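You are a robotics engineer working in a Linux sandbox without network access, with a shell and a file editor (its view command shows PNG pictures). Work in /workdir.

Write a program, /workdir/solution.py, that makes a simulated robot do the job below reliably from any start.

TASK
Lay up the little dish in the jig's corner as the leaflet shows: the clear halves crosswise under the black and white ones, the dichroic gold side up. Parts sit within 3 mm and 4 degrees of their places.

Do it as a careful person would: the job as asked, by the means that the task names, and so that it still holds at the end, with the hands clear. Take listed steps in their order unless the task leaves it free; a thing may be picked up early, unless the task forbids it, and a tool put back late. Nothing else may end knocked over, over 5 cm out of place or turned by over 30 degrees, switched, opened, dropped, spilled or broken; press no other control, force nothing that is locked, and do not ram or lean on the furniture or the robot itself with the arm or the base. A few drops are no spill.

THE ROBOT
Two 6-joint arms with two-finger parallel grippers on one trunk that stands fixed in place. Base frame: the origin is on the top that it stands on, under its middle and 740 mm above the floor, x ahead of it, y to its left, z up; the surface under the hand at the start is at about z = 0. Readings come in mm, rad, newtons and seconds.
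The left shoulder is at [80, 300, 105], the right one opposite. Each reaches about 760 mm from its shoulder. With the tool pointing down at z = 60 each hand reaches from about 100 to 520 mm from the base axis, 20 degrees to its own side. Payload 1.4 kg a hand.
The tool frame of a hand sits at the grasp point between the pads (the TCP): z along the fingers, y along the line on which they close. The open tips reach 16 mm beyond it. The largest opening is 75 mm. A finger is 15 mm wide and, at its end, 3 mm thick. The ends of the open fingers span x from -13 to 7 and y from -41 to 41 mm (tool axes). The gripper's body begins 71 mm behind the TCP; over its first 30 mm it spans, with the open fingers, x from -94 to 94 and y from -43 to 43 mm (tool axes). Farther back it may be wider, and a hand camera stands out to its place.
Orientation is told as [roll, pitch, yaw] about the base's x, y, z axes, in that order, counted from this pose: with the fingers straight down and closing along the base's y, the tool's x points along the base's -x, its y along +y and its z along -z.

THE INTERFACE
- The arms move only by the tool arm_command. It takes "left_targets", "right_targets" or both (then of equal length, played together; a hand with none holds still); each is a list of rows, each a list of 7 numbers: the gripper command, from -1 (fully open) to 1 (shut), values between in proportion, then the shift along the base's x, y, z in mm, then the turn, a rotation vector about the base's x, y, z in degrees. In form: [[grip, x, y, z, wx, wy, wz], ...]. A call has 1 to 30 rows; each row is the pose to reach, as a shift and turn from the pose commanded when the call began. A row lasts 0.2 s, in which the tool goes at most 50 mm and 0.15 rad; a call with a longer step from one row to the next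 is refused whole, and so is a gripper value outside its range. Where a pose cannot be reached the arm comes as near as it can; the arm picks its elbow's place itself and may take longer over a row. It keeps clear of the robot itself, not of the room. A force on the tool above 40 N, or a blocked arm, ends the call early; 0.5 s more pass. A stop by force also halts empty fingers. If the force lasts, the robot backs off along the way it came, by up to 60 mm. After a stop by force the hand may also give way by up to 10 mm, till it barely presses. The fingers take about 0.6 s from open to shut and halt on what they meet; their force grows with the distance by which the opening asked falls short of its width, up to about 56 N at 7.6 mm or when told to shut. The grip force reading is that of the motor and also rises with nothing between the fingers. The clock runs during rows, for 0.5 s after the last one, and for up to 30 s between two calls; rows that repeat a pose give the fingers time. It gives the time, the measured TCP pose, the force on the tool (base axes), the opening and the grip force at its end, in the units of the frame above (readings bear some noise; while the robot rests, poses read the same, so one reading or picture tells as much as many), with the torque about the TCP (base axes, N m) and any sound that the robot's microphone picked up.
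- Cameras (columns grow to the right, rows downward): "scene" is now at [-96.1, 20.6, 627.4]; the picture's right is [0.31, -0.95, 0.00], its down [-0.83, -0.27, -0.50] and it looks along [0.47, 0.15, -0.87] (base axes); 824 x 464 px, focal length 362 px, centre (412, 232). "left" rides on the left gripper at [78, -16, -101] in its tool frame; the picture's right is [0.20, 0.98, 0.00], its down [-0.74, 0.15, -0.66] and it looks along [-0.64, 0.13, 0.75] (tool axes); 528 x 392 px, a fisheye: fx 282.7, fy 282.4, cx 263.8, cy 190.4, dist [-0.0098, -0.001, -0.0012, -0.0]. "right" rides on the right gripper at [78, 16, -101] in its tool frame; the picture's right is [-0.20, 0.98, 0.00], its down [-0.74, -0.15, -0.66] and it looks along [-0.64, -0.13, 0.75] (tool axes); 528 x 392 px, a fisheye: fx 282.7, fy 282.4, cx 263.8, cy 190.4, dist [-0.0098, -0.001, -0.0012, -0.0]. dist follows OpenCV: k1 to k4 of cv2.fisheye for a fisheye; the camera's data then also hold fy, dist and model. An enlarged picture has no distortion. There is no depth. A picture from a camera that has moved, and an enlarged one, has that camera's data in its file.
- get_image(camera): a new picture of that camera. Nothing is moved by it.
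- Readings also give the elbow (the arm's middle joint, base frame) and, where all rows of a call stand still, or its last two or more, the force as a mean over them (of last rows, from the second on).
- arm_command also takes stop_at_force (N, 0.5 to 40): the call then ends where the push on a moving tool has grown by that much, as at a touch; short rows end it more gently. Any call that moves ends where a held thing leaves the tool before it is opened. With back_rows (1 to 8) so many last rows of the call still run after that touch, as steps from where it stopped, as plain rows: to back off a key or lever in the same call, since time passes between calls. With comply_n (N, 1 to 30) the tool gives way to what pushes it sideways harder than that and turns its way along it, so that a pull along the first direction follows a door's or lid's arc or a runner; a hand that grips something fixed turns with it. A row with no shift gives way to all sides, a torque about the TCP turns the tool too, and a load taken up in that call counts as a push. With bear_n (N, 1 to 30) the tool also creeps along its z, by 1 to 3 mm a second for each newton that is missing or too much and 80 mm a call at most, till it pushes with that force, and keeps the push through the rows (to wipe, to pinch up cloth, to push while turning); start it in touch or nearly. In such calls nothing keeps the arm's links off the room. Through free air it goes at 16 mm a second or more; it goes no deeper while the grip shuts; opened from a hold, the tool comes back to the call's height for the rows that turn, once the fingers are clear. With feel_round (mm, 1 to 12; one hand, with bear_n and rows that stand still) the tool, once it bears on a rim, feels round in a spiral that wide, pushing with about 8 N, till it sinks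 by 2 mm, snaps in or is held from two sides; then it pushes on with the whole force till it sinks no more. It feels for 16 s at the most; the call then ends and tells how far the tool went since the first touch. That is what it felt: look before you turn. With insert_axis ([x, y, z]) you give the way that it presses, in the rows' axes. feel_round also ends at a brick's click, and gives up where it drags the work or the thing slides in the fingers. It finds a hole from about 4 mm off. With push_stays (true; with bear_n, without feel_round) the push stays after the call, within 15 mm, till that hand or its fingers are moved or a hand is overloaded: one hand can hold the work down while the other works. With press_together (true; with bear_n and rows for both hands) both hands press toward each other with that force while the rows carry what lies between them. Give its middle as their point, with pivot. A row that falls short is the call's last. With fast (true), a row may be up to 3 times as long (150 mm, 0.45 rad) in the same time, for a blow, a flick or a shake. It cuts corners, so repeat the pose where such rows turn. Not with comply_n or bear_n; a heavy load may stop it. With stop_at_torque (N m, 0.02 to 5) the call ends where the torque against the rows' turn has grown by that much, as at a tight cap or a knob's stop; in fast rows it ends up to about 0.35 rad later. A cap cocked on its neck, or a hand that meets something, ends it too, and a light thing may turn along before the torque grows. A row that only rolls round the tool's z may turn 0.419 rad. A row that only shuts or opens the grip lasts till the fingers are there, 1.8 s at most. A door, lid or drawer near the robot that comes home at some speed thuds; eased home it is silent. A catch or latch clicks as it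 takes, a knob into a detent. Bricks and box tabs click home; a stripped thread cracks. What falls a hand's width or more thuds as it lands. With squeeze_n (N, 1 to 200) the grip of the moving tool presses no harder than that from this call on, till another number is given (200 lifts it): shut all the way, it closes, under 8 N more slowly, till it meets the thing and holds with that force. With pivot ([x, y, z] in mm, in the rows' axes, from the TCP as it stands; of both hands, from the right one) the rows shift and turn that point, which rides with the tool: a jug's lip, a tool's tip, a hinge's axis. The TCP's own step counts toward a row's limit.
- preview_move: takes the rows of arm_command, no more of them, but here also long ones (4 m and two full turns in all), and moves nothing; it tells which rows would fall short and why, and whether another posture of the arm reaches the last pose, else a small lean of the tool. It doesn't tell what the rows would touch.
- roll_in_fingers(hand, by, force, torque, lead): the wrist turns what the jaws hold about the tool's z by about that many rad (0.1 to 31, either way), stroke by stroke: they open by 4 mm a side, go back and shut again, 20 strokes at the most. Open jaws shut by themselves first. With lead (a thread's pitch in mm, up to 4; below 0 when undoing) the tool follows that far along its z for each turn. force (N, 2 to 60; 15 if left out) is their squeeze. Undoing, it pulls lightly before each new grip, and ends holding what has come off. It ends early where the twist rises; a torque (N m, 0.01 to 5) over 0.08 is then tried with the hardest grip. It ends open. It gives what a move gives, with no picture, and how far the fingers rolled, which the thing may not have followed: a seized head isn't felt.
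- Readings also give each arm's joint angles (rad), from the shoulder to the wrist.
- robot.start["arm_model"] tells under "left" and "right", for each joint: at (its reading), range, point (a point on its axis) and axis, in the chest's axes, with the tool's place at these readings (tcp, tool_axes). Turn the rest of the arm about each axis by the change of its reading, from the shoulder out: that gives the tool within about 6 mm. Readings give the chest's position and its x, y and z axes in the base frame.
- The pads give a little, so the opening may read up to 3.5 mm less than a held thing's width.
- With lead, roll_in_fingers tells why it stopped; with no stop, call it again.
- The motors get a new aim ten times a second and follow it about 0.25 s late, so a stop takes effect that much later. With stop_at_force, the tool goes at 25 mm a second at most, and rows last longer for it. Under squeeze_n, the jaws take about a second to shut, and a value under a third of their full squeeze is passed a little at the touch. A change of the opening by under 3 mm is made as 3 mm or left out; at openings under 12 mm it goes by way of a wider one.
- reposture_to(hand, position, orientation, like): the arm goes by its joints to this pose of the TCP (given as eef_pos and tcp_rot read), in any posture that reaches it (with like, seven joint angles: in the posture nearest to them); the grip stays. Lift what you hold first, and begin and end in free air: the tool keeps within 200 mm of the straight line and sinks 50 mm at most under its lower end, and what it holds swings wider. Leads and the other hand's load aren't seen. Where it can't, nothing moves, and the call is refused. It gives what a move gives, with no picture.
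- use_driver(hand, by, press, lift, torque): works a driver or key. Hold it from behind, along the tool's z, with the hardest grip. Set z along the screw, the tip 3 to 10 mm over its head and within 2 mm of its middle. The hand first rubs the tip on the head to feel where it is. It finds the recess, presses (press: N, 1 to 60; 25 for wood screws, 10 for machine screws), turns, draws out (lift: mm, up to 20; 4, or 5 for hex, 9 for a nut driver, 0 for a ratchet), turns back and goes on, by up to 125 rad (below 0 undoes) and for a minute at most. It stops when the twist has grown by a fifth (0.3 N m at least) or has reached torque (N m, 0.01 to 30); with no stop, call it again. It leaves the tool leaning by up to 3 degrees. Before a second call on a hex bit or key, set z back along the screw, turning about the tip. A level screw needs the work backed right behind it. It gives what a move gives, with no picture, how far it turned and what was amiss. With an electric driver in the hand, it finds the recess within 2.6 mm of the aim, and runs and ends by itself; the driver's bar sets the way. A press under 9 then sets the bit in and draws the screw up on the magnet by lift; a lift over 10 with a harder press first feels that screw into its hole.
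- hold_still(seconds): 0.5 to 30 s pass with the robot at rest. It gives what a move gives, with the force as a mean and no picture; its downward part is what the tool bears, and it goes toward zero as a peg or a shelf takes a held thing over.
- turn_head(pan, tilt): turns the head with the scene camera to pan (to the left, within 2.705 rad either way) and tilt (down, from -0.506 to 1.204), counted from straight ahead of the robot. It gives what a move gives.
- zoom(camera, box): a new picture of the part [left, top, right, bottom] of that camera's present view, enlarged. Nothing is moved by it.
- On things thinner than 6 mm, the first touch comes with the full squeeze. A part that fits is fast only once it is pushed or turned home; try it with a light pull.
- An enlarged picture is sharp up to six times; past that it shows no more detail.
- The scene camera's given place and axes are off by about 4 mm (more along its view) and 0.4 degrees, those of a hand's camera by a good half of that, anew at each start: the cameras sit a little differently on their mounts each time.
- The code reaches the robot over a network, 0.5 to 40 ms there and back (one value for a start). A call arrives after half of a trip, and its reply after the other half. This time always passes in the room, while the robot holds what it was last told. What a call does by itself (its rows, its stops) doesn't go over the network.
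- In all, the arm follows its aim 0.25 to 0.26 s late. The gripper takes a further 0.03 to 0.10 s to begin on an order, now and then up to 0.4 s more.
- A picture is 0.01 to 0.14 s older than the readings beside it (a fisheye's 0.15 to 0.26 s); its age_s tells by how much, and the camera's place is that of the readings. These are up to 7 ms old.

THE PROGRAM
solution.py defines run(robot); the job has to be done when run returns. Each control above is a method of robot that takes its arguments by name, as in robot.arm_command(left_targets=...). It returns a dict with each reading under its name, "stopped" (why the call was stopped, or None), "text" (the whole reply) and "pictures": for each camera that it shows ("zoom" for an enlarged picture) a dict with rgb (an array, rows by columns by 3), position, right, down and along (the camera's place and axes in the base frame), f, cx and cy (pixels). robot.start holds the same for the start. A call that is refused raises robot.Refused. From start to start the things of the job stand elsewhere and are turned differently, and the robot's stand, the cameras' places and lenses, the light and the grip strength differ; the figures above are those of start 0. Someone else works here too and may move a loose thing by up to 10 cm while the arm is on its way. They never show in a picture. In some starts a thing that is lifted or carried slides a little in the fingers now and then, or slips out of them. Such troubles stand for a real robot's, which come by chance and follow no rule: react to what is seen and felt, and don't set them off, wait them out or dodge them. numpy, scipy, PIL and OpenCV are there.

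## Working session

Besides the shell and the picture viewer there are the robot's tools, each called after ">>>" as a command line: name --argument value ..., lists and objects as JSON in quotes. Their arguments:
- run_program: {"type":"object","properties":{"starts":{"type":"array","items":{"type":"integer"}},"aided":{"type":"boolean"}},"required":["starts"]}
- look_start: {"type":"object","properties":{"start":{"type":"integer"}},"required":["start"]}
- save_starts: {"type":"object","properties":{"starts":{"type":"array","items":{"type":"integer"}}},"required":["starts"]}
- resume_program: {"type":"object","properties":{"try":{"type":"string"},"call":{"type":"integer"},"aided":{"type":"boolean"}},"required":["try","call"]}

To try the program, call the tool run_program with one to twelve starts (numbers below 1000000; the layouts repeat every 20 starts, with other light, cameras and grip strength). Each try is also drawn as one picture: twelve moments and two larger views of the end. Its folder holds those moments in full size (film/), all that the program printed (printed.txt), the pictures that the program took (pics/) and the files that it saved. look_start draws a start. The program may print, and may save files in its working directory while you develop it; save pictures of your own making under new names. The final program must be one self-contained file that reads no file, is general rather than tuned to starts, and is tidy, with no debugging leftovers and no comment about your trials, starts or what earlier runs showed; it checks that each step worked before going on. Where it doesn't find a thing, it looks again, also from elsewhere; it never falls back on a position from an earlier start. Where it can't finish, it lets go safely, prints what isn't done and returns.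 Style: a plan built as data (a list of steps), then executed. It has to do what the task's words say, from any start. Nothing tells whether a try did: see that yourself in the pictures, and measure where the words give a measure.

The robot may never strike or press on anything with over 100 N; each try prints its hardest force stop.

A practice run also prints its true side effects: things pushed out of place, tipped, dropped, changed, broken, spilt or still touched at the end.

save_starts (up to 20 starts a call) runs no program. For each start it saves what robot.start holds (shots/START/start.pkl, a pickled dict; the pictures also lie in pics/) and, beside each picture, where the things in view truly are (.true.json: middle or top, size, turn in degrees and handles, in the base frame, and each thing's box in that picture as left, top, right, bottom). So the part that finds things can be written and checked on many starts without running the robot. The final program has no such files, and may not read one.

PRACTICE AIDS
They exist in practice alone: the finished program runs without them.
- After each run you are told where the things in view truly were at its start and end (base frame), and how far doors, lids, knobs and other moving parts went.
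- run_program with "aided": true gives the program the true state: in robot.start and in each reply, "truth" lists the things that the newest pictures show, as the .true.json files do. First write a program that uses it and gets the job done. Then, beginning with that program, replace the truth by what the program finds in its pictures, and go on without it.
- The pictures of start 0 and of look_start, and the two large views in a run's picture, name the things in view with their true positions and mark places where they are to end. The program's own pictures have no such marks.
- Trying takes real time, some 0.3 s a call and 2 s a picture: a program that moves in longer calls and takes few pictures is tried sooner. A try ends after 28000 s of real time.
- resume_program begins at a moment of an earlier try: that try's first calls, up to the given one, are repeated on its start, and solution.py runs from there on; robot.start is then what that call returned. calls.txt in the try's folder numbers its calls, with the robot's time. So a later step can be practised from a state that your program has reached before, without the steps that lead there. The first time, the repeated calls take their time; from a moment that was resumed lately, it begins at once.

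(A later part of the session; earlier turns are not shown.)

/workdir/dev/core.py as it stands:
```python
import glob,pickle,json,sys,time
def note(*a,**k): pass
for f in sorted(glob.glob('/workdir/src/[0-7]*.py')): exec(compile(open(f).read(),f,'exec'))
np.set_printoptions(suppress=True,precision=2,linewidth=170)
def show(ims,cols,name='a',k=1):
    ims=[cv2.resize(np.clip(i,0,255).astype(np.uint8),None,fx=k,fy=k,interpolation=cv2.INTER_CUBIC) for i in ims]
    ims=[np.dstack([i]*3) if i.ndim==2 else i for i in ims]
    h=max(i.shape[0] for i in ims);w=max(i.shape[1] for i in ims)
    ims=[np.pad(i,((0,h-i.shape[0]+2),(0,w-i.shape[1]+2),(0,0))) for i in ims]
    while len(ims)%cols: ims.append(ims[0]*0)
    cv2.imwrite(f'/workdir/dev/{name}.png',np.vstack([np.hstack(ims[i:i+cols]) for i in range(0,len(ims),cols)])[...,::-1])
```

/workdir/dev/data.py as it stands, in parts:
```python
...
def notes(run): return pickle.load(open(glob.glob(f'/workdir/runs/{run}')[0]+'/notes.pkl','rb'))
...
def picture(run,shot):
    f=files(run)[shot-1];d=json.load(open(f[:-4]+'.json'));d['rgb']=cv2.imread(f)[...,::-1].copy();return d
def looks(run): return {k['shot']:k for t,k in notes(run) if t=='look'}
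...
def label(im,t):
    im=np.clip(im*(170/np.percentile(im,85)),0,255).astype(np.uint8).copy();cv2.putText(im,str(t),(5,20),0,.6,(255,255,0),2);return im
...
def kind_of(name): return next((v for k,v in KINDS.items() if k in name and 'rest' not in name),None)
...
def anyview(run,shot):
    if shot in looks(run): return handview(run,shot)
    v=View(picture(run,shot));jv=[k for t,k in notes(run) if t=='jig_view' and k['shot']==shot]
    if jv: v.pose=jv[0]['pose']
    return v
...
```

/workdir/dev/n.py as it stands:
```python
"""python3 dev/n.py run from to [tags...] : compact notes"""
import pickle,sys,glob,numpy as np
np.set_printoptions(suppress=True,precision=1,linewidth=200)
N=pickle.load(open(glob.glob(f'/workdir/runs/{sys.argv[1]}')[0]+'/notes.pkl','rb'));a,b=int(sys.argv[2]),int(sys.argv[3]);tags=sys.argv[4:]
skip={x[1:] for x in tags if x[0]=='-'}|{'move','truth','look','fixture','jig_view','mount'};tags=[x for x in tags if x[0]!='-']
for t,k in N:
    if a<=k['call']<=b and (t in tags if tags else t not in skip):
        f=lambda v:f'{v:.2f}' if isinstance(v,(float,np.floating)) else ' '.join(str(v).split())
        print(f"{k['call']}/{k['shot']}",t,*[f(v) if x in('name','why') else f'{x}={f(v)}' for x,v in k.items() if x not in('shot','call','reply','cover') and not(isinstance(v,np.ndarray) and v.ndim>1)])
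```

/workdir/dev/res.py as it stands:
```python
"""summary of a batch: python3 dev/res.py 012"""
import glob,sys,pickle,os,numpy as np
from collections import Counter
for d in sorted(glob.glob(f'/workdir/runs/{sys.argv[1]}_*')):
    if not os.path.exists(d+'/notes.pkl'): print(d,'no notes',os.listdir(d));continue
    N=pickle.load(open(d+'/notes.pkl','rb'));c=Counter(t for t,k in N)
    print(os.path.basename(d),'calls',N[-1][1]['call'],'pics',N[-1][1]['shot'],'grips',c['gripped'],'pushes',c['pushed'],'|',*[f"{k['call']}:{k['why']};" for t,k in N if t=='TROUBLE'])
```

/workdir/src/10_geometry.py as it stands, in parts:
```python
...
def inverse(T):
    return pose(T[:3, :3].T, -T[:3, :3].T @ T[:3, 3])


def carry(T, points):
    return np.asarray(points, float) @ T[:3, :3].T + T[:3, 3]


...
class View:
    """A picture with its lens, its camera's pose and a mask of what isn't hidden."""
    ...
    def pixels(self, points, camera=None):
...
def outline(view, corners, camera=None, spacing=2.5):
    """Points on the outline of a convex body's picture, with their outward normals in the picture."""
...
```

>>> run_program --starts '[37,101,103,104,108,109,110,111,113,114,116,119]' --aided true

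```text
start 37: the program ran to its end; ended at 909 s after 595 calls; force stops 0; side effects: none; picture: runs/018_start37/film.png
truly, at the start (base frame, mm): clear glass half middle [347.0, 519.0, 21.0], turned -74.0 degrees; clear glass half middle [372.0, 432.0, 21.0], turned -74.0 degrees; black glass half middle [398.0, 346.0, 21.0], turned -74.0 degrees; white glass half middle [259.0, -43.0, 21.0], turned -99.0 degrees; broad dichroic bar middle [276.0, -128.0, 21.0], turned -99.0 degrees; slim dichroic bar middle [217.0, -119.0, 21.0], turned -99.0 degrees; dichroic oblong middle [266.0, -197.0, 21.0], turned -99.0 degrees; little dichroic square middle [206.0, -188.0, 21.0], turned -99.0 degrees; turquoise frit pebble middle [257.0, -253.0, 23.0], turned -99.0 degrees; turquoise frit pebble middle [198.0, -244.0, 23.0], turned -99.0 degrees; ribbed sheet rest middle [372.0, 432.0, 10.0], turned -74.0 degrees; sealed aqua frit jar middle [630.0, -270.0, 48.0], turned -102.0 degrees; ribbed offcut rest middle [244.0, -141.0, 10.0], turned -99.0 degrees; lay-up leaflet middle [627.0, 180.0, 133.0], turned -83.0 degrees; sealed ivory frit jar middle [660.0, -370.0, 48.0], turned -82.0 degrees
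truly, at the end (base frame, mm): clear glass half middle [315.0, 150.0, 14.0], turned 180.0 degrees; clear glass half middle [365.0, 150.0, 14.0], turned 180.0 degrees; black glass half middle [340.0, 175.0, 17.0], turned -90.0 degrees; white glass half middle [340.0, 125.0, 17.0], turned -90.0 degrees; broad dichroic bar middle [376.0, 175.0, 20.0], turned -90.0 degrees; slim dichroic bar middle [302.0, 176.0, 20.0], turned -90.0 degrees; dichroic oblong middle [350.0, 176.0, 20.0], turned 90.0 degrees; little dichroic square middle [322.0, 175.0, 20.0], turned 0.0 degrees; turquoise frit pebble middle [252.0, -32.0, 16.0], turned 125.0 degrees; turquoise frit pebble middle [198.0, -244.0, 23.0], turned -99.0 degrees; ribbed sheet rest middle [372.0, 432.0, 10.0], turned -74.0 degrees; ribbed offcut rest middle [244.0, -141.0, 10.0], turned -99.0 degrees; sealed aqua frit jar middle [630.0, -270.0, 48.0], turned -102.0 degrees; lay-up leaflet middle [627.0, 180.0, 133.0], turned -83.0 degrees; sealed ivory frit jar middle [660.0, -370.0, 48.0], turned -82.0 degrees
Starting over with this step: something is under the fingers.
Starting over with this step: something is under the fingers.
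Starting over with this step: something is under the fingers.
Starting over with this step: something is under the fingers.
Starting over with this step: something is under the fingers.
Starting over with this step: something is under the fingers.
Starting over with this step: something is under the fingers.
Starting over with this step: something is under the fingers.
Starting over with this step: something is under the fingers.
Starting over with this step: something is under the fingers.
Starting over with this step: something is under the fingers.
Not in place: pebble, pebble.

start 101: the program ran to its end; ended at 692 s after 505 calls; force stops 0; side effects: none; picture: runs/018_start101/film.png
truly, at the start (base frame, mm): clear glass half middle [318.0, 377.0, 21.0], turned -84.0 degrees; clear glass half middle [327.0, 287.0, 21.0], turned -84.0 degrees; black glass half middle [337.0, 198.0, 21.0], turned -84.0 degrees; white glass half middle [281.0, -171.0, 21.0], turned -66.0 degrees; broad dichroic bar middle [342.0, -234.0, 21.0], turned -66.0 degrees; slim dichroic bar middle [287.0, -259.0, 21.0], turned -66.0 degrees; dichroic oblong middle [371.0, -298.0, 21.0], turned -66.0 degrees; little dichroic square middle [316.0, -322.0, 21.0], turned -66.0 degrees; turquoise frit pebble middle [394.0, -349.0, 23.0], turned -66.0 degrees; turquoise frit pebble middle [339.0, -373.0, 23.0], turned -66.0 degrees; ribbed sheet rest middle [327.0, 287.0, 10.0], turned -84.0 degrees; ribbed offcut rest middle [322.0, -263.0, 10.0], turned -66.0 degrees; sealed aqua frit jar middle [630.0, -370.0, 48.0], turned -102.0 degrees; sealed ivory frit jar middle [660.0, -470.0, 48.0], turned -82.0 degrees; lay-up leaflet middle [607.0, 8.0, 133.0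], turned -106.0 degrees
truly, at the end (base frame, mm): clear glass half middle [315.0, 50.0, 14.0], turned 180.0 degrees; clear glass half middle [365.0, 50.0, 14.0], turned 180.0 degrees; black glass half middle [340.0, 75.0, 17.0], turned -90.0 degrees; white glass half middle [340.0, 24.0, 17.0], turned -90.0 degrees; broad dichroic bar middle [376.0, 77.0, 20.0], turned 90.0 degrees; slim dichroic bar middle [302.0, 76.0, 20.0], turned 90.0 degrees; dichroic oblong middle [349.0, 76.0, 20.0], turned -90.0 degrees; little dichroic square middle [320.0, 75.0, 20.0], turned -87.0 degrees; turquoise frit pebble middle [366.0, 24.0, 22.0], turned -23.0 degrees; turquoise frit pebble middle [315.0, 26.0, 22.0], turned -22.0 degrees; ribbed offcut rest middle [322.0, -263.0, 10.0], turned -66.0 degrees; ribbed sheet rest middle [327.0, 287.0, 10.0], turned -84.0 degrees; sealed aqua frit jar middle [630.0, -370.0, 48.0], turned -102.0 degrees; sealed ivory frit jar middle [660.0, -470.0, 48.0], turned -82.0 degrees
The dish is laid up.

start 103: the program ran to its end; ended at 298 s after 149 calls; force stops 0; side effects: none; picture: runs/018_start103/film.png
truly, at the start (base frame, mm): clear glass half middle [299.0, 592.0, 21.0], turned -78.0 degrees; clear glass half middle [318.0, 505.0, 21.0], turned -78.0 degrees; black glass half middle [338.0, 417.0, 21.0], turned -78.0 degrees; white glass half middle [176.0, 61.0, 21.0], turned -64.0 degrees; broad dichroic bar middle [239.0, 0.0, 21.0], turned -64.0 degrees; slim dichroic bar middle [185.0, -26.0, 21.0], turned -64.0 degrees; dichroic oblong middle [269.0, -63.0, 21.0], turned -64.0 degrees; little dichroic square middle [215.0, -89.0, 21.0], turned -64.0 degrees; turquoise frit pebble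 middle [293.0, -114.0, 23.0], turned -64.0 degrees; turquoise frit pebble middle [239.0, -140.0, 23.0], turned -64.0 degrees; lay-up leaflet middle [590.0, 283.0, 133.0], turned -80.0 degrees; ribbed sheet rest middle [318.0, 505.0, 10.0], turned -78.0 degrees; sealed aqua frit jar middle [630.0, -220.0, 48.0], turned -102.0 degrees; sealed ivory frit jar middle [660.0, -320.0, 48.0], turned -82.0 degrees; ribbed offcut rest middle [220.0, -29.0, 10.0], turned -64.0 degrees
truly, at the end (base frame, mm): clear glass half middle [299.0, 592.0, 21.0], turned -78.0 degrees; clear glass half middle [318.0, 505.0, 21.0], turned -78.0 degrees; black glass half middle [338.0, 417.0, 21.0], turned -78.0 degrees; white glass half middle [176.0, 61.0, 21.0], turned -64.0 degrees; broad dichroic bar middle [239.0, 0.0, 21.0], turned -64.0 degrees; slim dichroic bar middle [185.0, -26.0, 21.0], turned -64.0 degrees; dichroic oblong middle [269.0, -63.0, 21.0], turned -64.0 degrees; little dichroic square middle [215.0, -89.0, 21.0], turned -64.0 degrees; turquoise frit pebble middle [293.0, -114.0, 23.0], turned -64.0 degrees; turquoise frit pebble middle [239.0, -140.0, 23.0], turned -64.0 degrees; ribbed sheet rest middle [318.0, 505.0, 10.0], turned -78.0 degrees; lay-up leaflet middle [590.0, 283.0, 133.0], turned -80.0 degrees; ribbed offcut rest middle [220.0, -29.0, 10.0], turned -64.0 degrees; sealed aqua frit jar middle [630.0, -220.0, 48.0], turned -102.0 degrees; sealed ivory frit jar middle [660.0, -320.0, 48.0], turned -82.0 degrees
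Starting over with this step: the clear half isn't where it was.
Starting over with this step: the clear half isn't where it was.
Starting over with this step: the clear half isn't where it was.
Starting over with this step: the clear half isn't where it was.
Starting over with this step: the clear half isn't where it was.
Starting over with this step: the clear half isn't where it was.
Starting over with this step: the clear half isn't where it was.
Starting over with this step: the clear half isn't where it was.
Starting over with this step: the clear half isn't where it was.
Starting over with this step: the clear half isn't where it was.
Starting over with this step: the clear half isn't where it was.
Starting over with this step: the clear half isn't where it was.
Not in place: clear half, clear half, black half, white half, broad bar, slim bar, oblong, square, pebble, pebble.

start 104: the program ran to its end; ended at 690 s after 487 calls; force stops 0; side effects: none; picture: runs/018_start104/film.png
truly, at the start (base frame, mm): clear glass half middle [286.0, 474.0, 21.0], turned -99.0 degrees; clear glass half middle [272.0, 385.0, 21.0], turned -99.0 degrees; black glass half middle [258.0, 296.0, 21.0], turned -99.0 degrees; white glass half middle [170.0, -8.0, 21.0], turned -66.0 degrees; broad dichroic bar middle [231.0, -71.0, 21.0], turned -66.0 degrees; slim dichroic bar middle [177.0, -96.0, 21.0], turned -66.0 degrees; dichroic oblong middle [260.0, -135.0, 21.0], turned -66.0 degrees; little dichroic square middle [206.0, -159.0, 21.0], turned -66.0 degrees; turquoise frit pebble middle [283.0, -186.0, 23.0], turned -66.0 degrees; turquoise frit pebble middle [229.0, -210.0, 23.0], turned -66.0 degrees; lay-up leaflet middle [547.0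, 196.0, 133.0], turned -76.0 degrees; ribbed sheet rest middle [272.0, 385.0, 10.0], turned -99.0 degrees; sealed aqua frit jar middle [630.0, -320.0, 48.0], turned -102.0 degrees; ribbed offcut rest middle [211.0, -100.0, 10.0], turned -66.0 degrees; sealed ivory frit jar middle [660.0, -420.0, 48.0], turned -82.0 degrees
truly, at the end (base frame, mm): clear glass half middle [315.0, 100.0, 14.0], turned -180.0 degrees; clear glass half middle [365.0, 100.0, 14.0], turned 180.0 degrees; black glass half middle [340.0, 125.0, 17.0], turned -90.0 degrees; white glass half middle [340.0, 75.0, 17.0], turned 90.0 degrees; broad dichroic bar middle [377.0, 125.0, 20.0], turned -90.0 degrees; slim dichroic bar middle [302.0, 124.0, 20.0], turned -90.0 degrees; dichroic oblong middle [348.0, 125.0, 20.0], turned -91.0 degrees; little dichroic square middle [322.0, 123.0, 20.0], turned -2.0 degrees; turquoise frit pebble middle [365.0, 74.0, 22.0], turned -67.0 degrees; turquoise frit pebble middle [316.0, 75.0, 22.0], turned 156.0 degrees; ribbed sheet rest middle [272.0, 385.0, 10.0], turned -99.0 degrees; ribbed offcut rest middle [211.0, -100.0, 10.0], turned -66.0 degrees; lay-up leaflet middle [547.0, 196.0, 133.0], turned -76.0 degrees; sealed aqua frit jar middle [630.0, -320.0, 48.0], turned -102.0 degrees; sealed ivory frit jar middle [660.0, -420.0, 48.0], turned -82.0 degrees
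Starting over with this step: the clear half slipped out of the fingers.
Starting over with this step: the clear half slipped out of the fingers.
The dish is laid up.

start 108: the program ran to its end; ended at 647 s after 459 calls; force stops 0; side effects: none; picture: runs/018_start108/film.png
truly, at the start (base frame, mm): clear glass half middle [391.0, 379.0, 21.0], turned -89.0 degrees; clear glass half middle [393.0, 289.0, 21.0], turned -89.0 degrees; black glass half middle [394.0, 199.0, 21.0], turned -89.0 degrees; white glass half middle [332.0, -159.0, 21.0], turned -74.0 degrees; broad dichroic bar middle [384.0, -229.0, 21.0], turned -74.0 degrees; slim dichroic bar middle [326.0, -246.0, 21.0], turned -74.0 degrees; dichroic oblong middle [403.0, -296.0, 21.0], turned -74.0 degrees; little dichroic square middle [346.0, -313.0, 21.0], turned -74.0 degrees; turquoise frit pebble middle [419.0, -350.0, 23.0], turned -74.0 degrees; turquoise frit pebble middle [361.0, -367.0, 23.0], turned -74.0 degrees; ribbed sheet rest middle [393.0, 289.0, 10.0], turned -89.0 degrees; ribbed offcut rest middle [360.0, -255.0, 10.0], turned -74.0 degrees; lay-up leaflet middle [597.0, 154.0, 133.0], turned -97.0 degrees; sealed aqua frit jar middle [630.0, -370.0, 48.0], turned -102.0 degrees; sealed ivory frit jar middle [660.0, -470.0, 48.0], turned -82.0 degrees
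truly, at the end (base frame, mm): clear glass half middle [315.0, 50.0, 14.0], turned 180.0 degrees; clear glass half middle [365.0, 50.0, 14.0], turned 180.0 degrees; black glass half middle [340.0, 75.0, 17.0], turned -90.0 degrees; white glass half middle [340.0, 25.0, 17.0], turned -90.0 degrees; broad dichroic bar middle [377.0, 77.0, 20.0], turned 89.0 degrees; slim dichroic bar middle [301.0, 75.0, 20.0], turned 90.0 degrees; dichroic oblong middle [350.0, 75.0, 20.0], turned -90.0 degrees; little dichroic square middle [324.0, 76.0, 20.0], turned 179.0 degrees; turquoise frit pebble middle [365.0, 25.0, 22.0], turned -29.0 degrees; turquoise frit pebble middle [315.0, 26.0, 22.0], turned -30.0 degrees; ribbed offcut rest middle [360.0, -255.0, 10.0], turned -74.0 degrees; ribbed sheet rest middle [393.0, 289.0, 10.0], turned -89.0 degrees; sealed aqua frit jar middle [630.0, -370.0, 48.0], turned -102.0 degrees; lay-up leaflet middle [597.0, 154.0, 133.0], turned -97.0 degrees; sealed ivory frit jar middle [660.0, -470.0, 48.0], turned -82.0 degrees
Starting over with this step: something is under the fingers.
Starting over with this step: the square slipped out of the fingers.
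The dish is laid up.

start 109: the program ran to its end; ended at 725 s after 526 calls; force stops 0; side effects: none; picture: runs/018_start109/film.png
truly, at the start (base frame, mm): clear glass half middle [248.0, 399.0, 21.0], turned -60.0 degrees; clear glass half middle [294.0, 321.0, 21.0], turned -60.0 degrees; black glass half middle [339.0, 243.0, 21.0], turned -60.0 degrees; white glass half middle [202.0, -147.0, 21.0], turned -60.0 degrees; broad dichroic bar middle [269.0, -203.0, 21.0], turned -60.0 degrees; slim dichroic bar middle [217.0, -233.0, 21.0], turned -60.0 degrees; dichroic oblong middle [303.0, -264.0, 21.0], turned -60.0 degrees; little dichroic square middle [251.0, -294.0, 21.0], turned -60.0 degrees; turquoise frit pebble middle [331.0, -313.0, 23.0], turned -60.0 degrees; turquoise frit pebble middle [279.0, -343.0, 23.0], turned -60.0 degrees; ribbed sheet rest middle [294.0, 321.0, 10.0], turned -60.0 degrees; ribbed offcut rest middle [252.0, -234.0, 10.0], turned -60.0 degrees; sealed aqua frit jar middle [630.0, -370.0, 48.0], turned -102.0 degrees; lay-up leaflet middle [602.0, -43.0, 133.0], turned -100.0 degrees; sealed ivory frit jar middle [660.0, -470.0, 48.0], turned -82.0 degrees
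truly, at the end (base frame, mm): clear glass half middle [315.0, 50.0, 14.0], turned 180.0 degrees; clear glass half middle [365.0, 50.0, 14.0], turned 180.0 degrees; black glass half middle [340.0, 75.0, 17.0], turned -90.0 degrees; white glass half middle [340.0, 25.0, 17.0], turned -90.0 degrees; broad dichroic bar middle [377.0, 77.0, 20.0], turned 89.0 degrees; slim dichroic bar middle [302.0, 75.0, 20.0], turned 90.0 degrees; dichroic oblong middle [349.0, 77.0, 20.0], turned 90.0 degrees; little dichroic square middle [322.0, 74.0, 20.0], turned -90.0 degrees; turquoise frit pebble middle [366.0, 23.0, 22.0], turned -15.0 degrees; turquoise frit pebble middle [314.0, 27.0, 22.0], turned -15.0 degrees; ribbed sheet rest middle [294.0, 321.0, 10.0], turned -60.0 degrees; ribbed offcut rest middle [252.0, -234.0, 10.0], turned -60.0 degrees; sealed aqua frit jar middle [630.0, -370.0, 48.0], turned -102.0 degrees; sealed ivory frit jar middle [660.0, -470.0, 48.0], turned -82.0 degrees
Starting over with this step: the black half slipped out of the fingers.
The dish is laid up.

start 110: the program ran to its end; ended at 1160 s after 635 calls; force stops 0; side effects: none; picture: runs/018_start110/film.png
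truly, at the start (base frame, mm): clear glass half middle [380.0, 537.0, 21.0], turned -93.0 degrees; clear glass half middle [375.0, 447.0, 21.0], turned -93.0 degrees; black glass half middle [371.0, 357.0, 21.0], turned -93.0 degrees; white glass half middle [230.0, 1.0, 21.0], turned -115.0 degrees; broad dichroic bar middle [223.0, -86.0, 21.0], turned -115.0 degrees; slim dichroic bar middle [169.0, -61.0, 21.0], turned -115.0 degrees; dichroic oblong middle [194.0, -150.0, 21.0], turned -115.0 degrees; little dichroic square middle [139.0, -125.0, 21.0], turned -115.0 degrees; turquoise frit pebble middle [170.0, -201.0, 23.0], turned -115.0 degrees; turquoise frit pebble middle [116.0, -176.0, 23.0], turned -115.0 degrees; ribbed sheet rest middle [375.0, 447.0, 10.0], turned -93.0 degrees; lay-up leaflet middle [587.0, 210.0, 133.0], turned -87.0 degrees; sealed aqua frit jar middle [630.0, -220.0, 48.0], turned -102.0 degrees; sealed ivory frit jar middle [660.0, -320.0, 48.0], turned -82.0 degrees; ribbed offcut rest middle [188.0, -90.0, 10.0], turned -115.0 degrees
truly, at the end (base frame, mm): clear glass half middle [315.0, 200.0, 14.0], turned -180.0 degrees; black glass half middle [340.0, 225.0, 17.0], turned -90.0 degrees; white glass half middle [340.0, 175.0, 17.0], turned -90.0 degrees; broad dichroic bar middle [377.0, 224.0, 20.0], turned -90.0 degrees; slim dichroic bar middle [302.0, 225.0, 20.0], turned -90.0 degrees; dichroic oblong middle [349.0, 224.0, 20.0], turned -90.0 degrees; little dichroic square middle [322.0, 226.0, 20.0], turned -180.0 degrees; turquoise frit pebble middle [216.0, 16.0, 16.0], turned 60.0 degrees; turquoise frit pebble middle [365.0, 174.0, 22.0], turned -30.0 degrees; ribbed sheet rest middle [375.0, 447.0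, 10.0], turned -93.0 degrees; ribbed offcut rest middle [187.0, -88.0, 10.0], turned -114.0 degrees; lay-up leaflet middle [587.0, 210.0, 133.0], turned -87.0 degrees; sealed aqua frit jar middle [630.0, -220.0, 48.0], turned -102.0 degrees; sealed ivory frit jar middle [660.0, -320.0, 48.0], turned -82.0 degrees
Starting over with this step: the white half slipped out of the fingers.
Starting over with this step: the pebble isn't where it was.
Starting over with this step: the pebble has moved.
Starting over with this step: there is no way to take the pebble.
Starting over with this step: there is no way to take the pebble.
Starting over with this step: there is no way to take the pebble.
Starting over with this step: there is no way to take the pebble.
Starting over with this step: there is no way to take the pebble.
Starting over with this step: there is no way to take the pebble.
Starting over with this step: there is no way to take the pebble.
Starting over with this step: there is no way to take the pebble.
Starting over with this step: there is no way to take the pebble.
Starting over with this step: there is no way to take the pebble.
Not in place: pebble.

start 111: the program ran to its end; ended at 673 s after 443 calls; force stops 0; side effects: none; picture: runs/018_start111/film.png
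truly, at the start (base frame, mm): clear glass half middle [243.0, 546.0, 21.0], turned -93.0 degrees; clear glass half middle [239.0, 456.0, 21.0], turned -93.0 degrees; black glass half middle [235.0, 366.0, 21.0], turned -93.0 degrees; white glass half middle [280.0, 21.0, 21.0], turned -92.0 degrees; broad dichroic bar middle [307.0, -62.0, 21.0], turned -92.0 degrees; slim dichroic bar middle [247.0, -60.0, 21.0], turned -92.0 degrees; dichroic oblong middle [305.0, -132.0, 21.0], turned -92.0 degrees; little dichroic square middle [245.0, -130.0, 21.0], turned -92.0 degrees; turquoise frit pebble middle [303.0, -188.0, 23.0], turned -92.0 degrees; turquoise frit pebble middle [243.0, -186.0, 23.0], turned -92.0 degrees; lay-up leaflet middle [598.0, 165.0, 133.0], turned -88.0 degrees; ribbed sheet rest middle [239.0, 456.0, 10.0], turned -93.0 degrees; sealed aqua frit jar middle [630.0, -220.0, 48.0], turned -102.0 degrees; sealed ivory frit jar middle [660.0, -320.0, 48.0], turned -82.0 degrees; ribbed offcut rest middle [277.0, -79.0, 10.0], turned -92.0 degrees
truly, at the end (base frame, mm): clear glass half middle [315.0, 200.0, 14.0], turned 180.0 degrees; clear glass half middle [365.0, 200.0, 14.0], turned 0.0 degrees; black glass half middle [340.0, 225.0, 17.0], turned -90.0 degrees; white glass half middle [340.0, 175.0, 17.0], turned -90.0 degrees; broad dichroic bar middle [377.0, 226.0, 20.0], turned -90.0 degrees; slim dichroic bar middle [302.0, 225.0, 20.0], turned -90.0 degrees; dichroic oblong middle [349.0, 226.0, 20.0], turned 90.0 degrees; little dichroic square middle [322.0, 226.0, 20.0], turned 0.0 degrees; turquoise frit pebble middle [365.0, 174.0, 22.0], turned -92.0 degrees; turquoise frit pebble middle [314.0, 175.0, 22.0], turned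 -138.0 degrees; ribbed sheet rest middle [239.0, 456.0, 10.0], turned -93.0 degrees; ribbed offcut rest middle [277.0, -79.0, 10.0], turned -92.0 degrees; lay-up leaflet middle [598.0, 165.0, 133.0], turned -88.0 degrees; sealed aqua frit jar middle [630.0, -220.0, 48.0], turned -102.0 degrees; sealed ivory frit jar middle [660.0, -320.0, 48.0], turned -82.0 degrees
The dish is laid up.

start 113: the program ran to its end; ended at 691 s after 483 calls; force stops 0; side effects: none; picture: runs/018_start113/film.png
truly, at the start (base frame, mm): clear glass half middle [223.0, 87.0, 21.0], turned -103.0 degrees; clear glass half middle [202.0, 0.0, 21.0], turned -103.0 degrees; black glass half middle [181.0, -88.0, 21.0], turned -103.0 degrees; white glass half middle [303.0, -376.0, 21.0], turned -80.0 degrees; broad dichroic bar middle [347.0, -452.0, 21.0], turned -80.0 degrees; slim dichroic bar middle [288.0, -462.0, 21.0], turned -80.0 degrees; dichroic oblong middle [359.0, -521.0, 21.0], turned -80.0 degrees; turquoise frit pebble middle [369.0, -576.0, 23.0], turned -80.0 degrees; turquoise frit pebble middle [310.0, -586.0, 23.0], turned -80.0 degrees; ribbed offcut rest middle [320.0, -475.0, 10.0], turned -80.0 degrees; ribbed sheet rest middle [202.0, 0.0, 10.0], turned -103.0 degrees; sealed aqua frit jar middle [630.0, -620.0, 48.0], turned -102.0 degrees
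truly, at the end (base frame, mm): clear glass half middle [315.0, -200.0, 14.0], turned 0.0 degrees; clear glass half middle [365.0, -200.0, 14.0], turned 180.0 degrees; black glass half middle [340.0, -175.0, 17.0], turned 90.0 degrees; white glass half middle [340.0, -225.0, 17.0], turned -90.0 degrees; broad dichroic bar middle [375.0, -176.0, 20.0], turned -90.0 degrees; slim dichroic bar middle [302.0, -175.0, 20.0], turned -90.0 degrees; dichroic oblong middle [350.0, -176.0, 20.0], turned -90.0 degrees; little dichroic square middle [323.0, -175.0, 20.0], turned -179.0 degrees; turquoise frit pebble middle [364.0, -225.0, 22.0], turned 145.0 degrees; turquoise frit pebble middle [313.0, -225.0, 22.0], turned -81.0 degrees; ribbed offcut rest middle [320.0, -475.0, 10.0], turned -80.0 degrees; lay-up leaflet middle [573.0, -312.0, 133.0], turned -100.0 degrees; ribbed sheet rest middle [202.0, 0.0, 10.0], turned -103.0 degrees
Starting over with this step: the broad bar slipped out of the fingers.
Starting over with this step: the square isn't where it was.
The dish is laid up.

start 114: the program ran to its end; ended at 919 s after 634 calls; force stops 0; side effects: none; picture: runs/018_start114/film.png
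truly, at the start (base frame, mm): clear glass half middle [312.0, 382.0, 21.0], turned -117.0 degrees; clear glass half middle [271.0, 302.0, 21.0], turned -117.0 degrees; black glass half middle [230.0, 222.0, 21.0], turned -117.0 degrees; white glass half middle [195.0, -191.0, 21.0], turned -62.0 degrees; broad dichroic bar middle [260.0, -249.0, 21.0], turned -62.0 degrees; slim dichroic bar middle [207.0, -278.0, 21.0], turned -62.0 degrees; dichroic oblong middle [292.0, -311.0, 21.0], turned -62.0 degrees; little dichroic square middle [239.0, -339.0, 21.0], turned -62.0 degrees; turquoise frit pebble middle [319.0, -361.0, 23.0], turned -62.0 degrees; turquoise frit pebble middle [266.0, -389.0, 23.0], turned -62.0 degrees; ribbed sheet rest middle [271.0, 302.0, 10.0], turned -117.0 degrees; ribbed offcut rest middle [242.0, -279.0, 10.0], turned -62.0 degrees; lay-up leaflet middle [521.0, 130.0, 133.0], turned -87.0 degrees; sealed aqua frit jar middle [580.0, -370.0, 48.0], turned -102.0 degrees; sealed ivory frit jar middle [610.0, -470.0, 48.0], turned -82.0 degrees
truly, at the end (base frame, mm): clear glass half middle [265.0, 50.0, 14.0], turned -180.0 degrees; clear glass half middle [315.0, 50.0, 14.0], turned -180.0 degrees; black glass half middle [290.0, 75.0, 17.0], turned -90.0 degrees; white glass half middle [290.0, 25.0, 17.0], turned 90.0 degrees; broad dichroic bar middle [326.0, 77.0, 20.0], turned 90.0 degrees; slim dichroic bar middle [252.0, 75.0, 20.0], turned 90.0 degrees; dichroic oblong middle [298.0, 76.0, 20.0], turned 89.0 degrees; little dichroic square middle [272.0, 76.0, 20.0], turned -90.0 degrees; turquoise frit pebble middle [315.0, 25.0, 22.0], turned -17.0 degrees; turquoise frit pebble middle [265.0, 27.0, 22.0],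 turned -107.0 degrees; ribbed offcut rest middle [239.0, -286.0, 10.0], turned -61.0 degrees; ribbed sheet rest middle [271.0, 302.0, 10.0], turned -117.0 degrees; sealed aqua frit jar middle [580.0, -370.0, 48.0], turned -102.0 degrees; lay-up leaflet middle [521.0, 130.0, 133.0], turned -87.0 degrees; sealed ivory frit jar middle [610.0, -470.0, 48.0], turned -82.0 degrees
Starting over with this step: the clear half slipped out of the fingers.
Starting over with this step: the white half slipped out of the fingers.
Starting over with this step: something is under the fingers.
Starting over with this step: something is under the fingers.
Starting over with this step: something is under the fingers.
Starting over with this step: something is under the fingers.
Starting over with this step: something is under the fingers.
Starting over with this step: something is under the fingers.
The dish is laid up.

start 116: the program ran to its end; ended at 610 s after 421 calls; force stops 0; side effects: none; picture: runs/018_start116/film.png
truly, at the start (base frame, mm): clear glass half middle [206.0, 100.0, 21.0], turned -103.0 degrees; clear glass half middle [186.0, 12.0, 21.0], turned -103.0 degrees; black glass half middle [166.0, -76.0, 21.0], turned -103.0 degrees; white glass half middle [284.0, -408.0, 21.0], turned -81.0 degrees; broad dichroic bar middle [327.0, -484.0, 21.0], turned -81.0 degrees; slim dichroic bar middle [268.0, -494.0, 21.0], turned -81.0 degrees; dichroic oblong middle [339.0, -553.0, 21.0], turned -81.0 degrees; little dichroic square middle [279.0, -563.0, 21.0], turned -81.0 degrees; turquoise frit pebble middle [348.0, -608.0, 23.0], turned -81.0 degrees; turquoise frit pebble middle [288.0, -618.0, 23.0], turned -81.0 degrees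; ribbed offcut rest middle [301.0, -507.0, 10.0], turned -81.0 degrees; ribbed sheet rest middle [186.0, 12.0, 10.0], turned -103.0 degrees; sealed aqua frit jar middle [630.0, -620.0, 48.0], turned -102.0 degrees
truly, at the end (base frame, mm): clear glass half middle [315.0, -200.0, 14.0], turned 0.0 degrees; black glass half middle [340.0, -175.0, 17.0], turned 90.0 degrees; white glass half middle [340.0, -225.0, 17.0], turned -90.0 degrees; broad dichroic bar middle [376.0, -175.0, 20.0], turned -90.0 degrees; slim dichroic bar middle [302.0, -176.0, 20.0], turned -90.0 degrees; dichroic oblong middle [349.0, -175.0, 20.0], turned -90.0 degrees; little dichroic square middle [322.0, -174.0, 20.0], turned 180.0 degrees; turquoise frit pebble middle [365.0, -226.0, 22.0], turned -37.0 degrees; turquoise frit pebble middle [314.0, -225.0, 22.0], turned -82.0 degrees; ribbed offcut rest middle [301.0, -507.0, 10.0], turned -81.0 degrees; lay-up leaflet middle [548.0, -334.0, 133.0], turned -106.0 degrees; ribbed sheet rest middle [186.0, 12.0, 10.0], turned -103.0 degrees
The dish is laid up.

start 119: the program ran to its end; ended at 704 s after 487 calls; force stops 0; side effects: none; picture: runs/018_start119/film.png
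truly, at the start (base frame, mm): clear glass half middle [309.0, 497.0, 21.0], turned -108.0 degrees; clear glass half middle [281.0, 411.0, 21.0], turned -108.0 degrees; black glass half middle [252.0, 326.0, 21.0], turned -108.0 degrees; white glass half middle [176.0, -10.0, 21.0], turned -78.0 degrees; broad dichroic bar middle [222.0, -84.0, 21.0], turned -78.0 degrees; slim dichroic bar middle [164.0, -97.0, 21.0], turned -78.0 degrees; dichroic oblong middle [237.0, -153.0, 21.0], turned -78.0 degrees; little dichroic square middle [178.0, -165.0, 21.0], turned -78.0 degrees; turquoise frit pebble middle [249.0, -208.0, 23.0], turned -78.0 degrees; turquoise frit pebble middle [190.0, -220.0, 23.0], turned -78.0 degrees; ribbed sheet rest middle [281.0, 411.0, 10.0], turned -108.0 degrees; sealed aqua frit jar middle [630.0, -270.0, 48.0], turned -102.0 degrees; lay-up leaflet middle [558.0, 99.0, 133.0], turned -86.0 degrees; sealed ivory frit jar middle [660.0, -370.0, 48.0], turned -82.0 degrees; ribbed offcut rest middle [197.0, -108.0, 10.0], turned -78.0 degrees
truly, at the end (base frame, mm): clear glass half middle [315.0, 150.0, 14.0], turned 180.0 degrees; clear glass half middle [365.0, 150.0, 14.0], turned 180.0 degrees; black glass half middle [340.0, 175.0, 17.0], turned -90.0 degrees; white glass half middle [340.0, 125.0, 17.0], turned 90.0 degrees; broad dichroic bar middle [377.0, 175.0, 20.0], turned -90.0 degrees; slim dichroic bar middle [302.0, 176.0, 20.0], turned -90.0 degrees; dichroic oblong middle [349.0, 175.0, 20.0], turned -89.0 degrees; little dichroic square middle [322.0, 175.0, 20.0], turned -92.0 degrees; turquoise frit pebble middle [365.0, 125.0, 22.0], turned -121.0 degrees; turquoise frit pebble middle [315.0, 125.0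, 22.0], turned 12.0 degrees; ribbed sheet rest middle [281.0, 411.0, 10.0], turned -108.0 degrees; ribbed offcut rest middle [197.0, -108.0, 10.0], turned -78.0 degrees; lay-up leaflet middle [558.0, 99.0, 133.0], turned -86.0 degrees; sealed aqua frit jar middle [630.0, -270.0, 48.0], turned -102.0 degrees; sealed ivory frit jar middle [660.0, -370.0, 48.0], turned -82.0 degrees
The dish is laid up.
```

```bash
cd /workdir; python3 dev/res.py 018 | cut -c1-330; echo; python3 dev/n.py 018_start103 0 32 | cut -c1-200;  python3 dev/n.py 018_start103 0 32 look
```

```text
018_start101 calls 505 pics 152 grips 11 pushes 10 |
018_start103 calls 149 pics 96 grips 0 pushes 0 | 21:the clear half isn't where it was; 32:the clear half isn't where it was; 42:the clear half isn't where it was; 53:the clear half isn't where it was; 64:the clear half isn't where it was; 74:the clear half isn't where it was; 85:the clear half isn't where it was; 96:the clear h
018_start104 calls 487 pics 156 grips 12 pushes 8 | 31:the clear half slipped out of the fingers; 113:the clear half slipped out of the fingers;
018_start108 calls 459 pics 140 grips 11 pushes 8 | 267:something is under the fingers; 370:the square slipped out of the fingers;
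018_start109 calls 526 pics 166 grips 12 pushes 10 | 141:the black half slipped out of the fingers;
018_start110 calls 635 pics 251 grips 15 pushes 10 | 233:the white half slipped out of the fingers; 439:the pebble isn't where it was; 557:the pebble has moved; 566:there is no way to take the pebble; 573:there is no way to take the pebble; 580:there is no way to take the pebble; 587:there is no way to take the pebble; 594:there
018_start111 calls 443 pics 139 grips 12 pushes 8 |
018_start113 calls 483 pics 158 grips 12 pushes 8 | 243:the broad bar slipped out of the fingers; 332:the square isn't where it was;
018_start114 calls 634 pics 216 grips 13 pushes 8 | 87:the clear half slipped out of the fingers; 225:the white half slipped out of the fingers; 247:something is under the fingers; 267:something is under the fingers; 287:something is under the fingers; 306:something is under the fingers; 326:something is under the fingers; 364:s
018_start116 calls 421 pics 131 grips 10 pushes 10 |
018_start119 calls 487 pics 150 grips 12 pushes 10 |
018_start37 calls 595 pics 226 grips 10 pushes 8 | 412:something is under the fingers; 429:something is under the fingers; 446:something is under the fingers; 463:something is under the fingers; 482:something is under the fingers; 501:something is under the fingers; 519:something is under the fingers; 536:something is under the 

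6/4 hidden side=left share=[ 0. 39.2 0. ]
6/4 hidden side=right share=[0. 0. 0.]
7/5 hidden side=left share=[100. 100. 82.8]
8/5 hidden side=right share=[0. 0. 0.]
9/6 search black half radius=85 pro=0.00 contra=1.00 at=[334.1 545.3 19. ] yaw=-86.19 tilt=0.00
9/6 search white half radius=85 pro=0.15 contra=0.09 at=[285.6 489.9 19. ] yaw=-77.62 tilt=0.00
9/6 search broad bar radius=85 pro=0.00 contra=1.00 at=[343. 522.9 19. ] yaw=-8.20 tilt=0.00
9/6 search slim bar radius=85 pro=0.10 contra=0.06 at=[342.9 526.6 19. ] yaw=-18.17 tilt=0.00
9/6 search oblong radius=85 pro=0.00 contra=1.00 at=[353.7 527.8 19. ] yaw=82.08 tilt=0.00
9/6 search square radius=85 pro=0.00 contra=1.00 at=[356.9 529.1 19. ] yaw=-17.68 tilt=0.00
9/6 search clear half radius=85 pro=0.13 contra=0.01 at=[303.2 508.7 19. ] yaw=12.62 tilt=0.01
9/6 search clear half radius=85 pro=0.13 contra=0.01 at=[303.2 508.7 19. ] yaw=12.62 tilt=0.01
9/6 hidden side=left share=[57.5 91.3 20.5]
9/6 hidden side=right share=[0. 0. 0.]
10/7 search black half radius=85 pro=0.97 contra=0.00 at=[330.3 422.5 19. ] yaw=12.43 tilt=0.03
10/7 search white half radius=85 pro=0.00 contra=1.00 at=[289.2 465. 19. ] yaw=12.11 tilt=0.00
10/7 search broad bar radius=85 pro=0.00 contra=1.00 at=[342.5 521.5 19. ] yaw=-4.62 tilt=0.00
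10/7 search slim bar radius=85 pro=0.07 contra=0.05 at=[342.4 525. 19. ] yaw=-11.52 tilt=0.00
10/7 search oblong radius=85 pro=0.00 contra=1.00 at=[353.1 526.4 19. ] yaw=85.54 tilt=0.00
10/7 search square radius=85 pro=0.00 contra=1.00 at=[356.2 521.5 19. ] yaw=-2.01 tilt=0.00
10/7 search clear half radius=85 pro=0.19 contra=0.21 at=[304.9 400.7 22. ] yaw=13.24 tilt=0.01
10/7 search clear half radius=85 pro=0.19 contra=0.21 at=[304.9 400.7 22. ] yaw=13.24 tilt=0.01
10/7 hidden side=left share=[0. 0. 0.]
11/7 hidden side=right share=[0. 0. 0.]
12/8 search white half radius=85 pro=0.33 contra=0.67 at=[314.9 -47.4 9.7] yaw=-65.26 tilt=25.35
12/8 search broad bar radius=85 pro=1.00 contra=0.00 at=[231.9 6.2 19. ] yaw=-64.40 tilt=0.01
12/8 search slim bar radius=85 pro=1.00 contra=0.00 at=[177.8 -19.7 19. ] yaw=-64.39 tilt=0.00
12/8 search oblong radius=85 pro=1.00 contra=0.00 at=[262.1 -56.9 19. ] yaw=-64.21 tilt=0.00
12/8 search square radius=85 pro=1.00 contra=0.00 at=[208.1 -82.7 19. ] yaw=24.78 tilt=0.00
12/8 search pebble radius=85 pro=1.00 contra=0.00 at=[ 233.1 -133.7 19. ] yaw=-0.00 tilt=0.00
12/8 search pebble radius=85 pro=1.00 contra=0.00 at=[ 287.3 -107.7 19. ] yaw=0.00 tilt=0.00
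12/8 search clear half radius=85 pro=0.34 contra=0.39 at=[193.9 -84.9 20.1] yaw=-64.12 tilt=10.54
12/8 search clear half radius=85 pro=0.34 contra=0.39 at=[193.9 -84.9 20.1] yaw=-64.12 tilt=10.54
12/8 hidden side=left share=[0. 0. 0.]
12/8 hidden side=right share=[0. 0. 0.]
13/9 search white half radius=85 pro=1.00 contra=0.00 at=[169.4 67. 19. ] yaw=25.66 tilt=0.05
13/9 search clear half radius=85 pro=0.46 contra=0.12 at=[133.5 37. 22. ] yaw=-64.10 tilt=0.00
13/9 search clear half radius=85 pro=0.30 contra=0.31 at=[174. -48.8 23.6] yaw=-63.46 tilt=1.98
16/10 search clear half radius=85 pro=0.81 contra=0.00 at=[295.5 595.4 19. ] yaw=12.98 tilt=0.04
16/10 hidden side=left share=[ 0. 39.5 0. ]
17/10 hidden side=right share=[0. 0. 0.]
18/11 state errors=[]
18/11 grasp clear half side=left shift=0 angle=0 gap=3.50 lean=0 foot=1.30 at=[133.5 37. 22. ] to=[349.5 200.4 12. ]
21/12 confirm clear half pro=0.02 contra=0.25 d=[0. 0. 0. 0. 0. 0.]
21/12 search clear half radius=12 pro=0.18 contra=0.42 at=[142.6 44.4 22. ] yaw=-64.85 tilt=0.01
21/12 TROUBLE the clear half isn't where it was
27/16 hidden side=left share=[0. 0. 0.]
27/16 hidden side=right share=[0. 0. 0.]
28/17 search clear half radius=85 pro=0.50 contra=0.00 at=[145. 70.4 22. ] yaw=25.85 tilt=0.00
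28/17 hidden side=left share=[ 0. 39.5 0. ]
28/17 hidden side=right share=[0. 0. 0.]
29/18 state errors=[]
29/18 grasp clear half side=left shift=0 angle=0 gap=3.50 lean=0 foot=1.30 at=[145. 70.4 22. ] to=[349.5 200.4 12. ]
32/19 confirm clear half pro=0.15 contra=0.36 d=[ 1.6 -3.2 -0. -0. -0. 0.1]
32/19 search clear half radius=12 pro=0.22 contra=0.28 at=[153.3 70.4 22. ] yaw=26.21 tilt=0.00
32/19 TROUBLE the clear half isn't where it was
16/10 look side=left rest step=[ 0.8 -5.5 -2. -2.8 0.4 1. ] sd=[0.7 0.7 0.5 0.3 0.4 0.2] count=296 share=0.96 opening=75.00
21/12 look side=left rest step=[ 9. 15.8 -5.8 1.5 -2.3 0.4] sd=[0.9 0.8 1.9 0.5 0.9 0.2] count=169 share=0.96 opening=75.00
32/19 look side=left rest step=[ 2.8 1.8 6.7 -1.5 1.4 -0.2] sd=[0.5 1.9 1.4 0.4 0.6 0.2] count=237 share=0.93 opening=75.00
```

```bash
cd /workdir && cat > dev/v4.py <<'EOF'
"""shots with the poses of search/confirm notes drawn: python3 dev/v4.py run key shot..."""
exec(open('/workdir/dev/data.py').read())
run,key=sys.argv[1:3];ims=[]
for s in map(int,sys.argv[3:]):
    v=anyview(run,s);im=label(v.rgb,s)
    if s not in looks(run) and not [1 for t,k in notes(run) if t=='jig_view' and k['shot']==s]:
        jv=[k for t,k in notes(run) if t=='jig_view' and k['shot']<s]
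        if jv: v.pose=jv[-1]['pose']@inverse(View(picture(run,jv[-1]['shot'])).pose)@v.pose
    for t,k in notes(run):
        if t in('search','confirm') and k['shot']==s and key in k['name']:
            kd=kind_of(k['name']);pts,_=outline(v,carry(k['pose'],kd.shape),spacing=3)
            for q in v.pixels(pts): cv2.circle(im,tuple(int(x+.5) for x in q),1,(255,0,0) if t=='search' else (0,255,0),-1)
    ims.append(im)
show(ims,2)
EOF
python3 dev/v4.py 018_start103 clear 9 17 7 10
```

```text
(no output)
```

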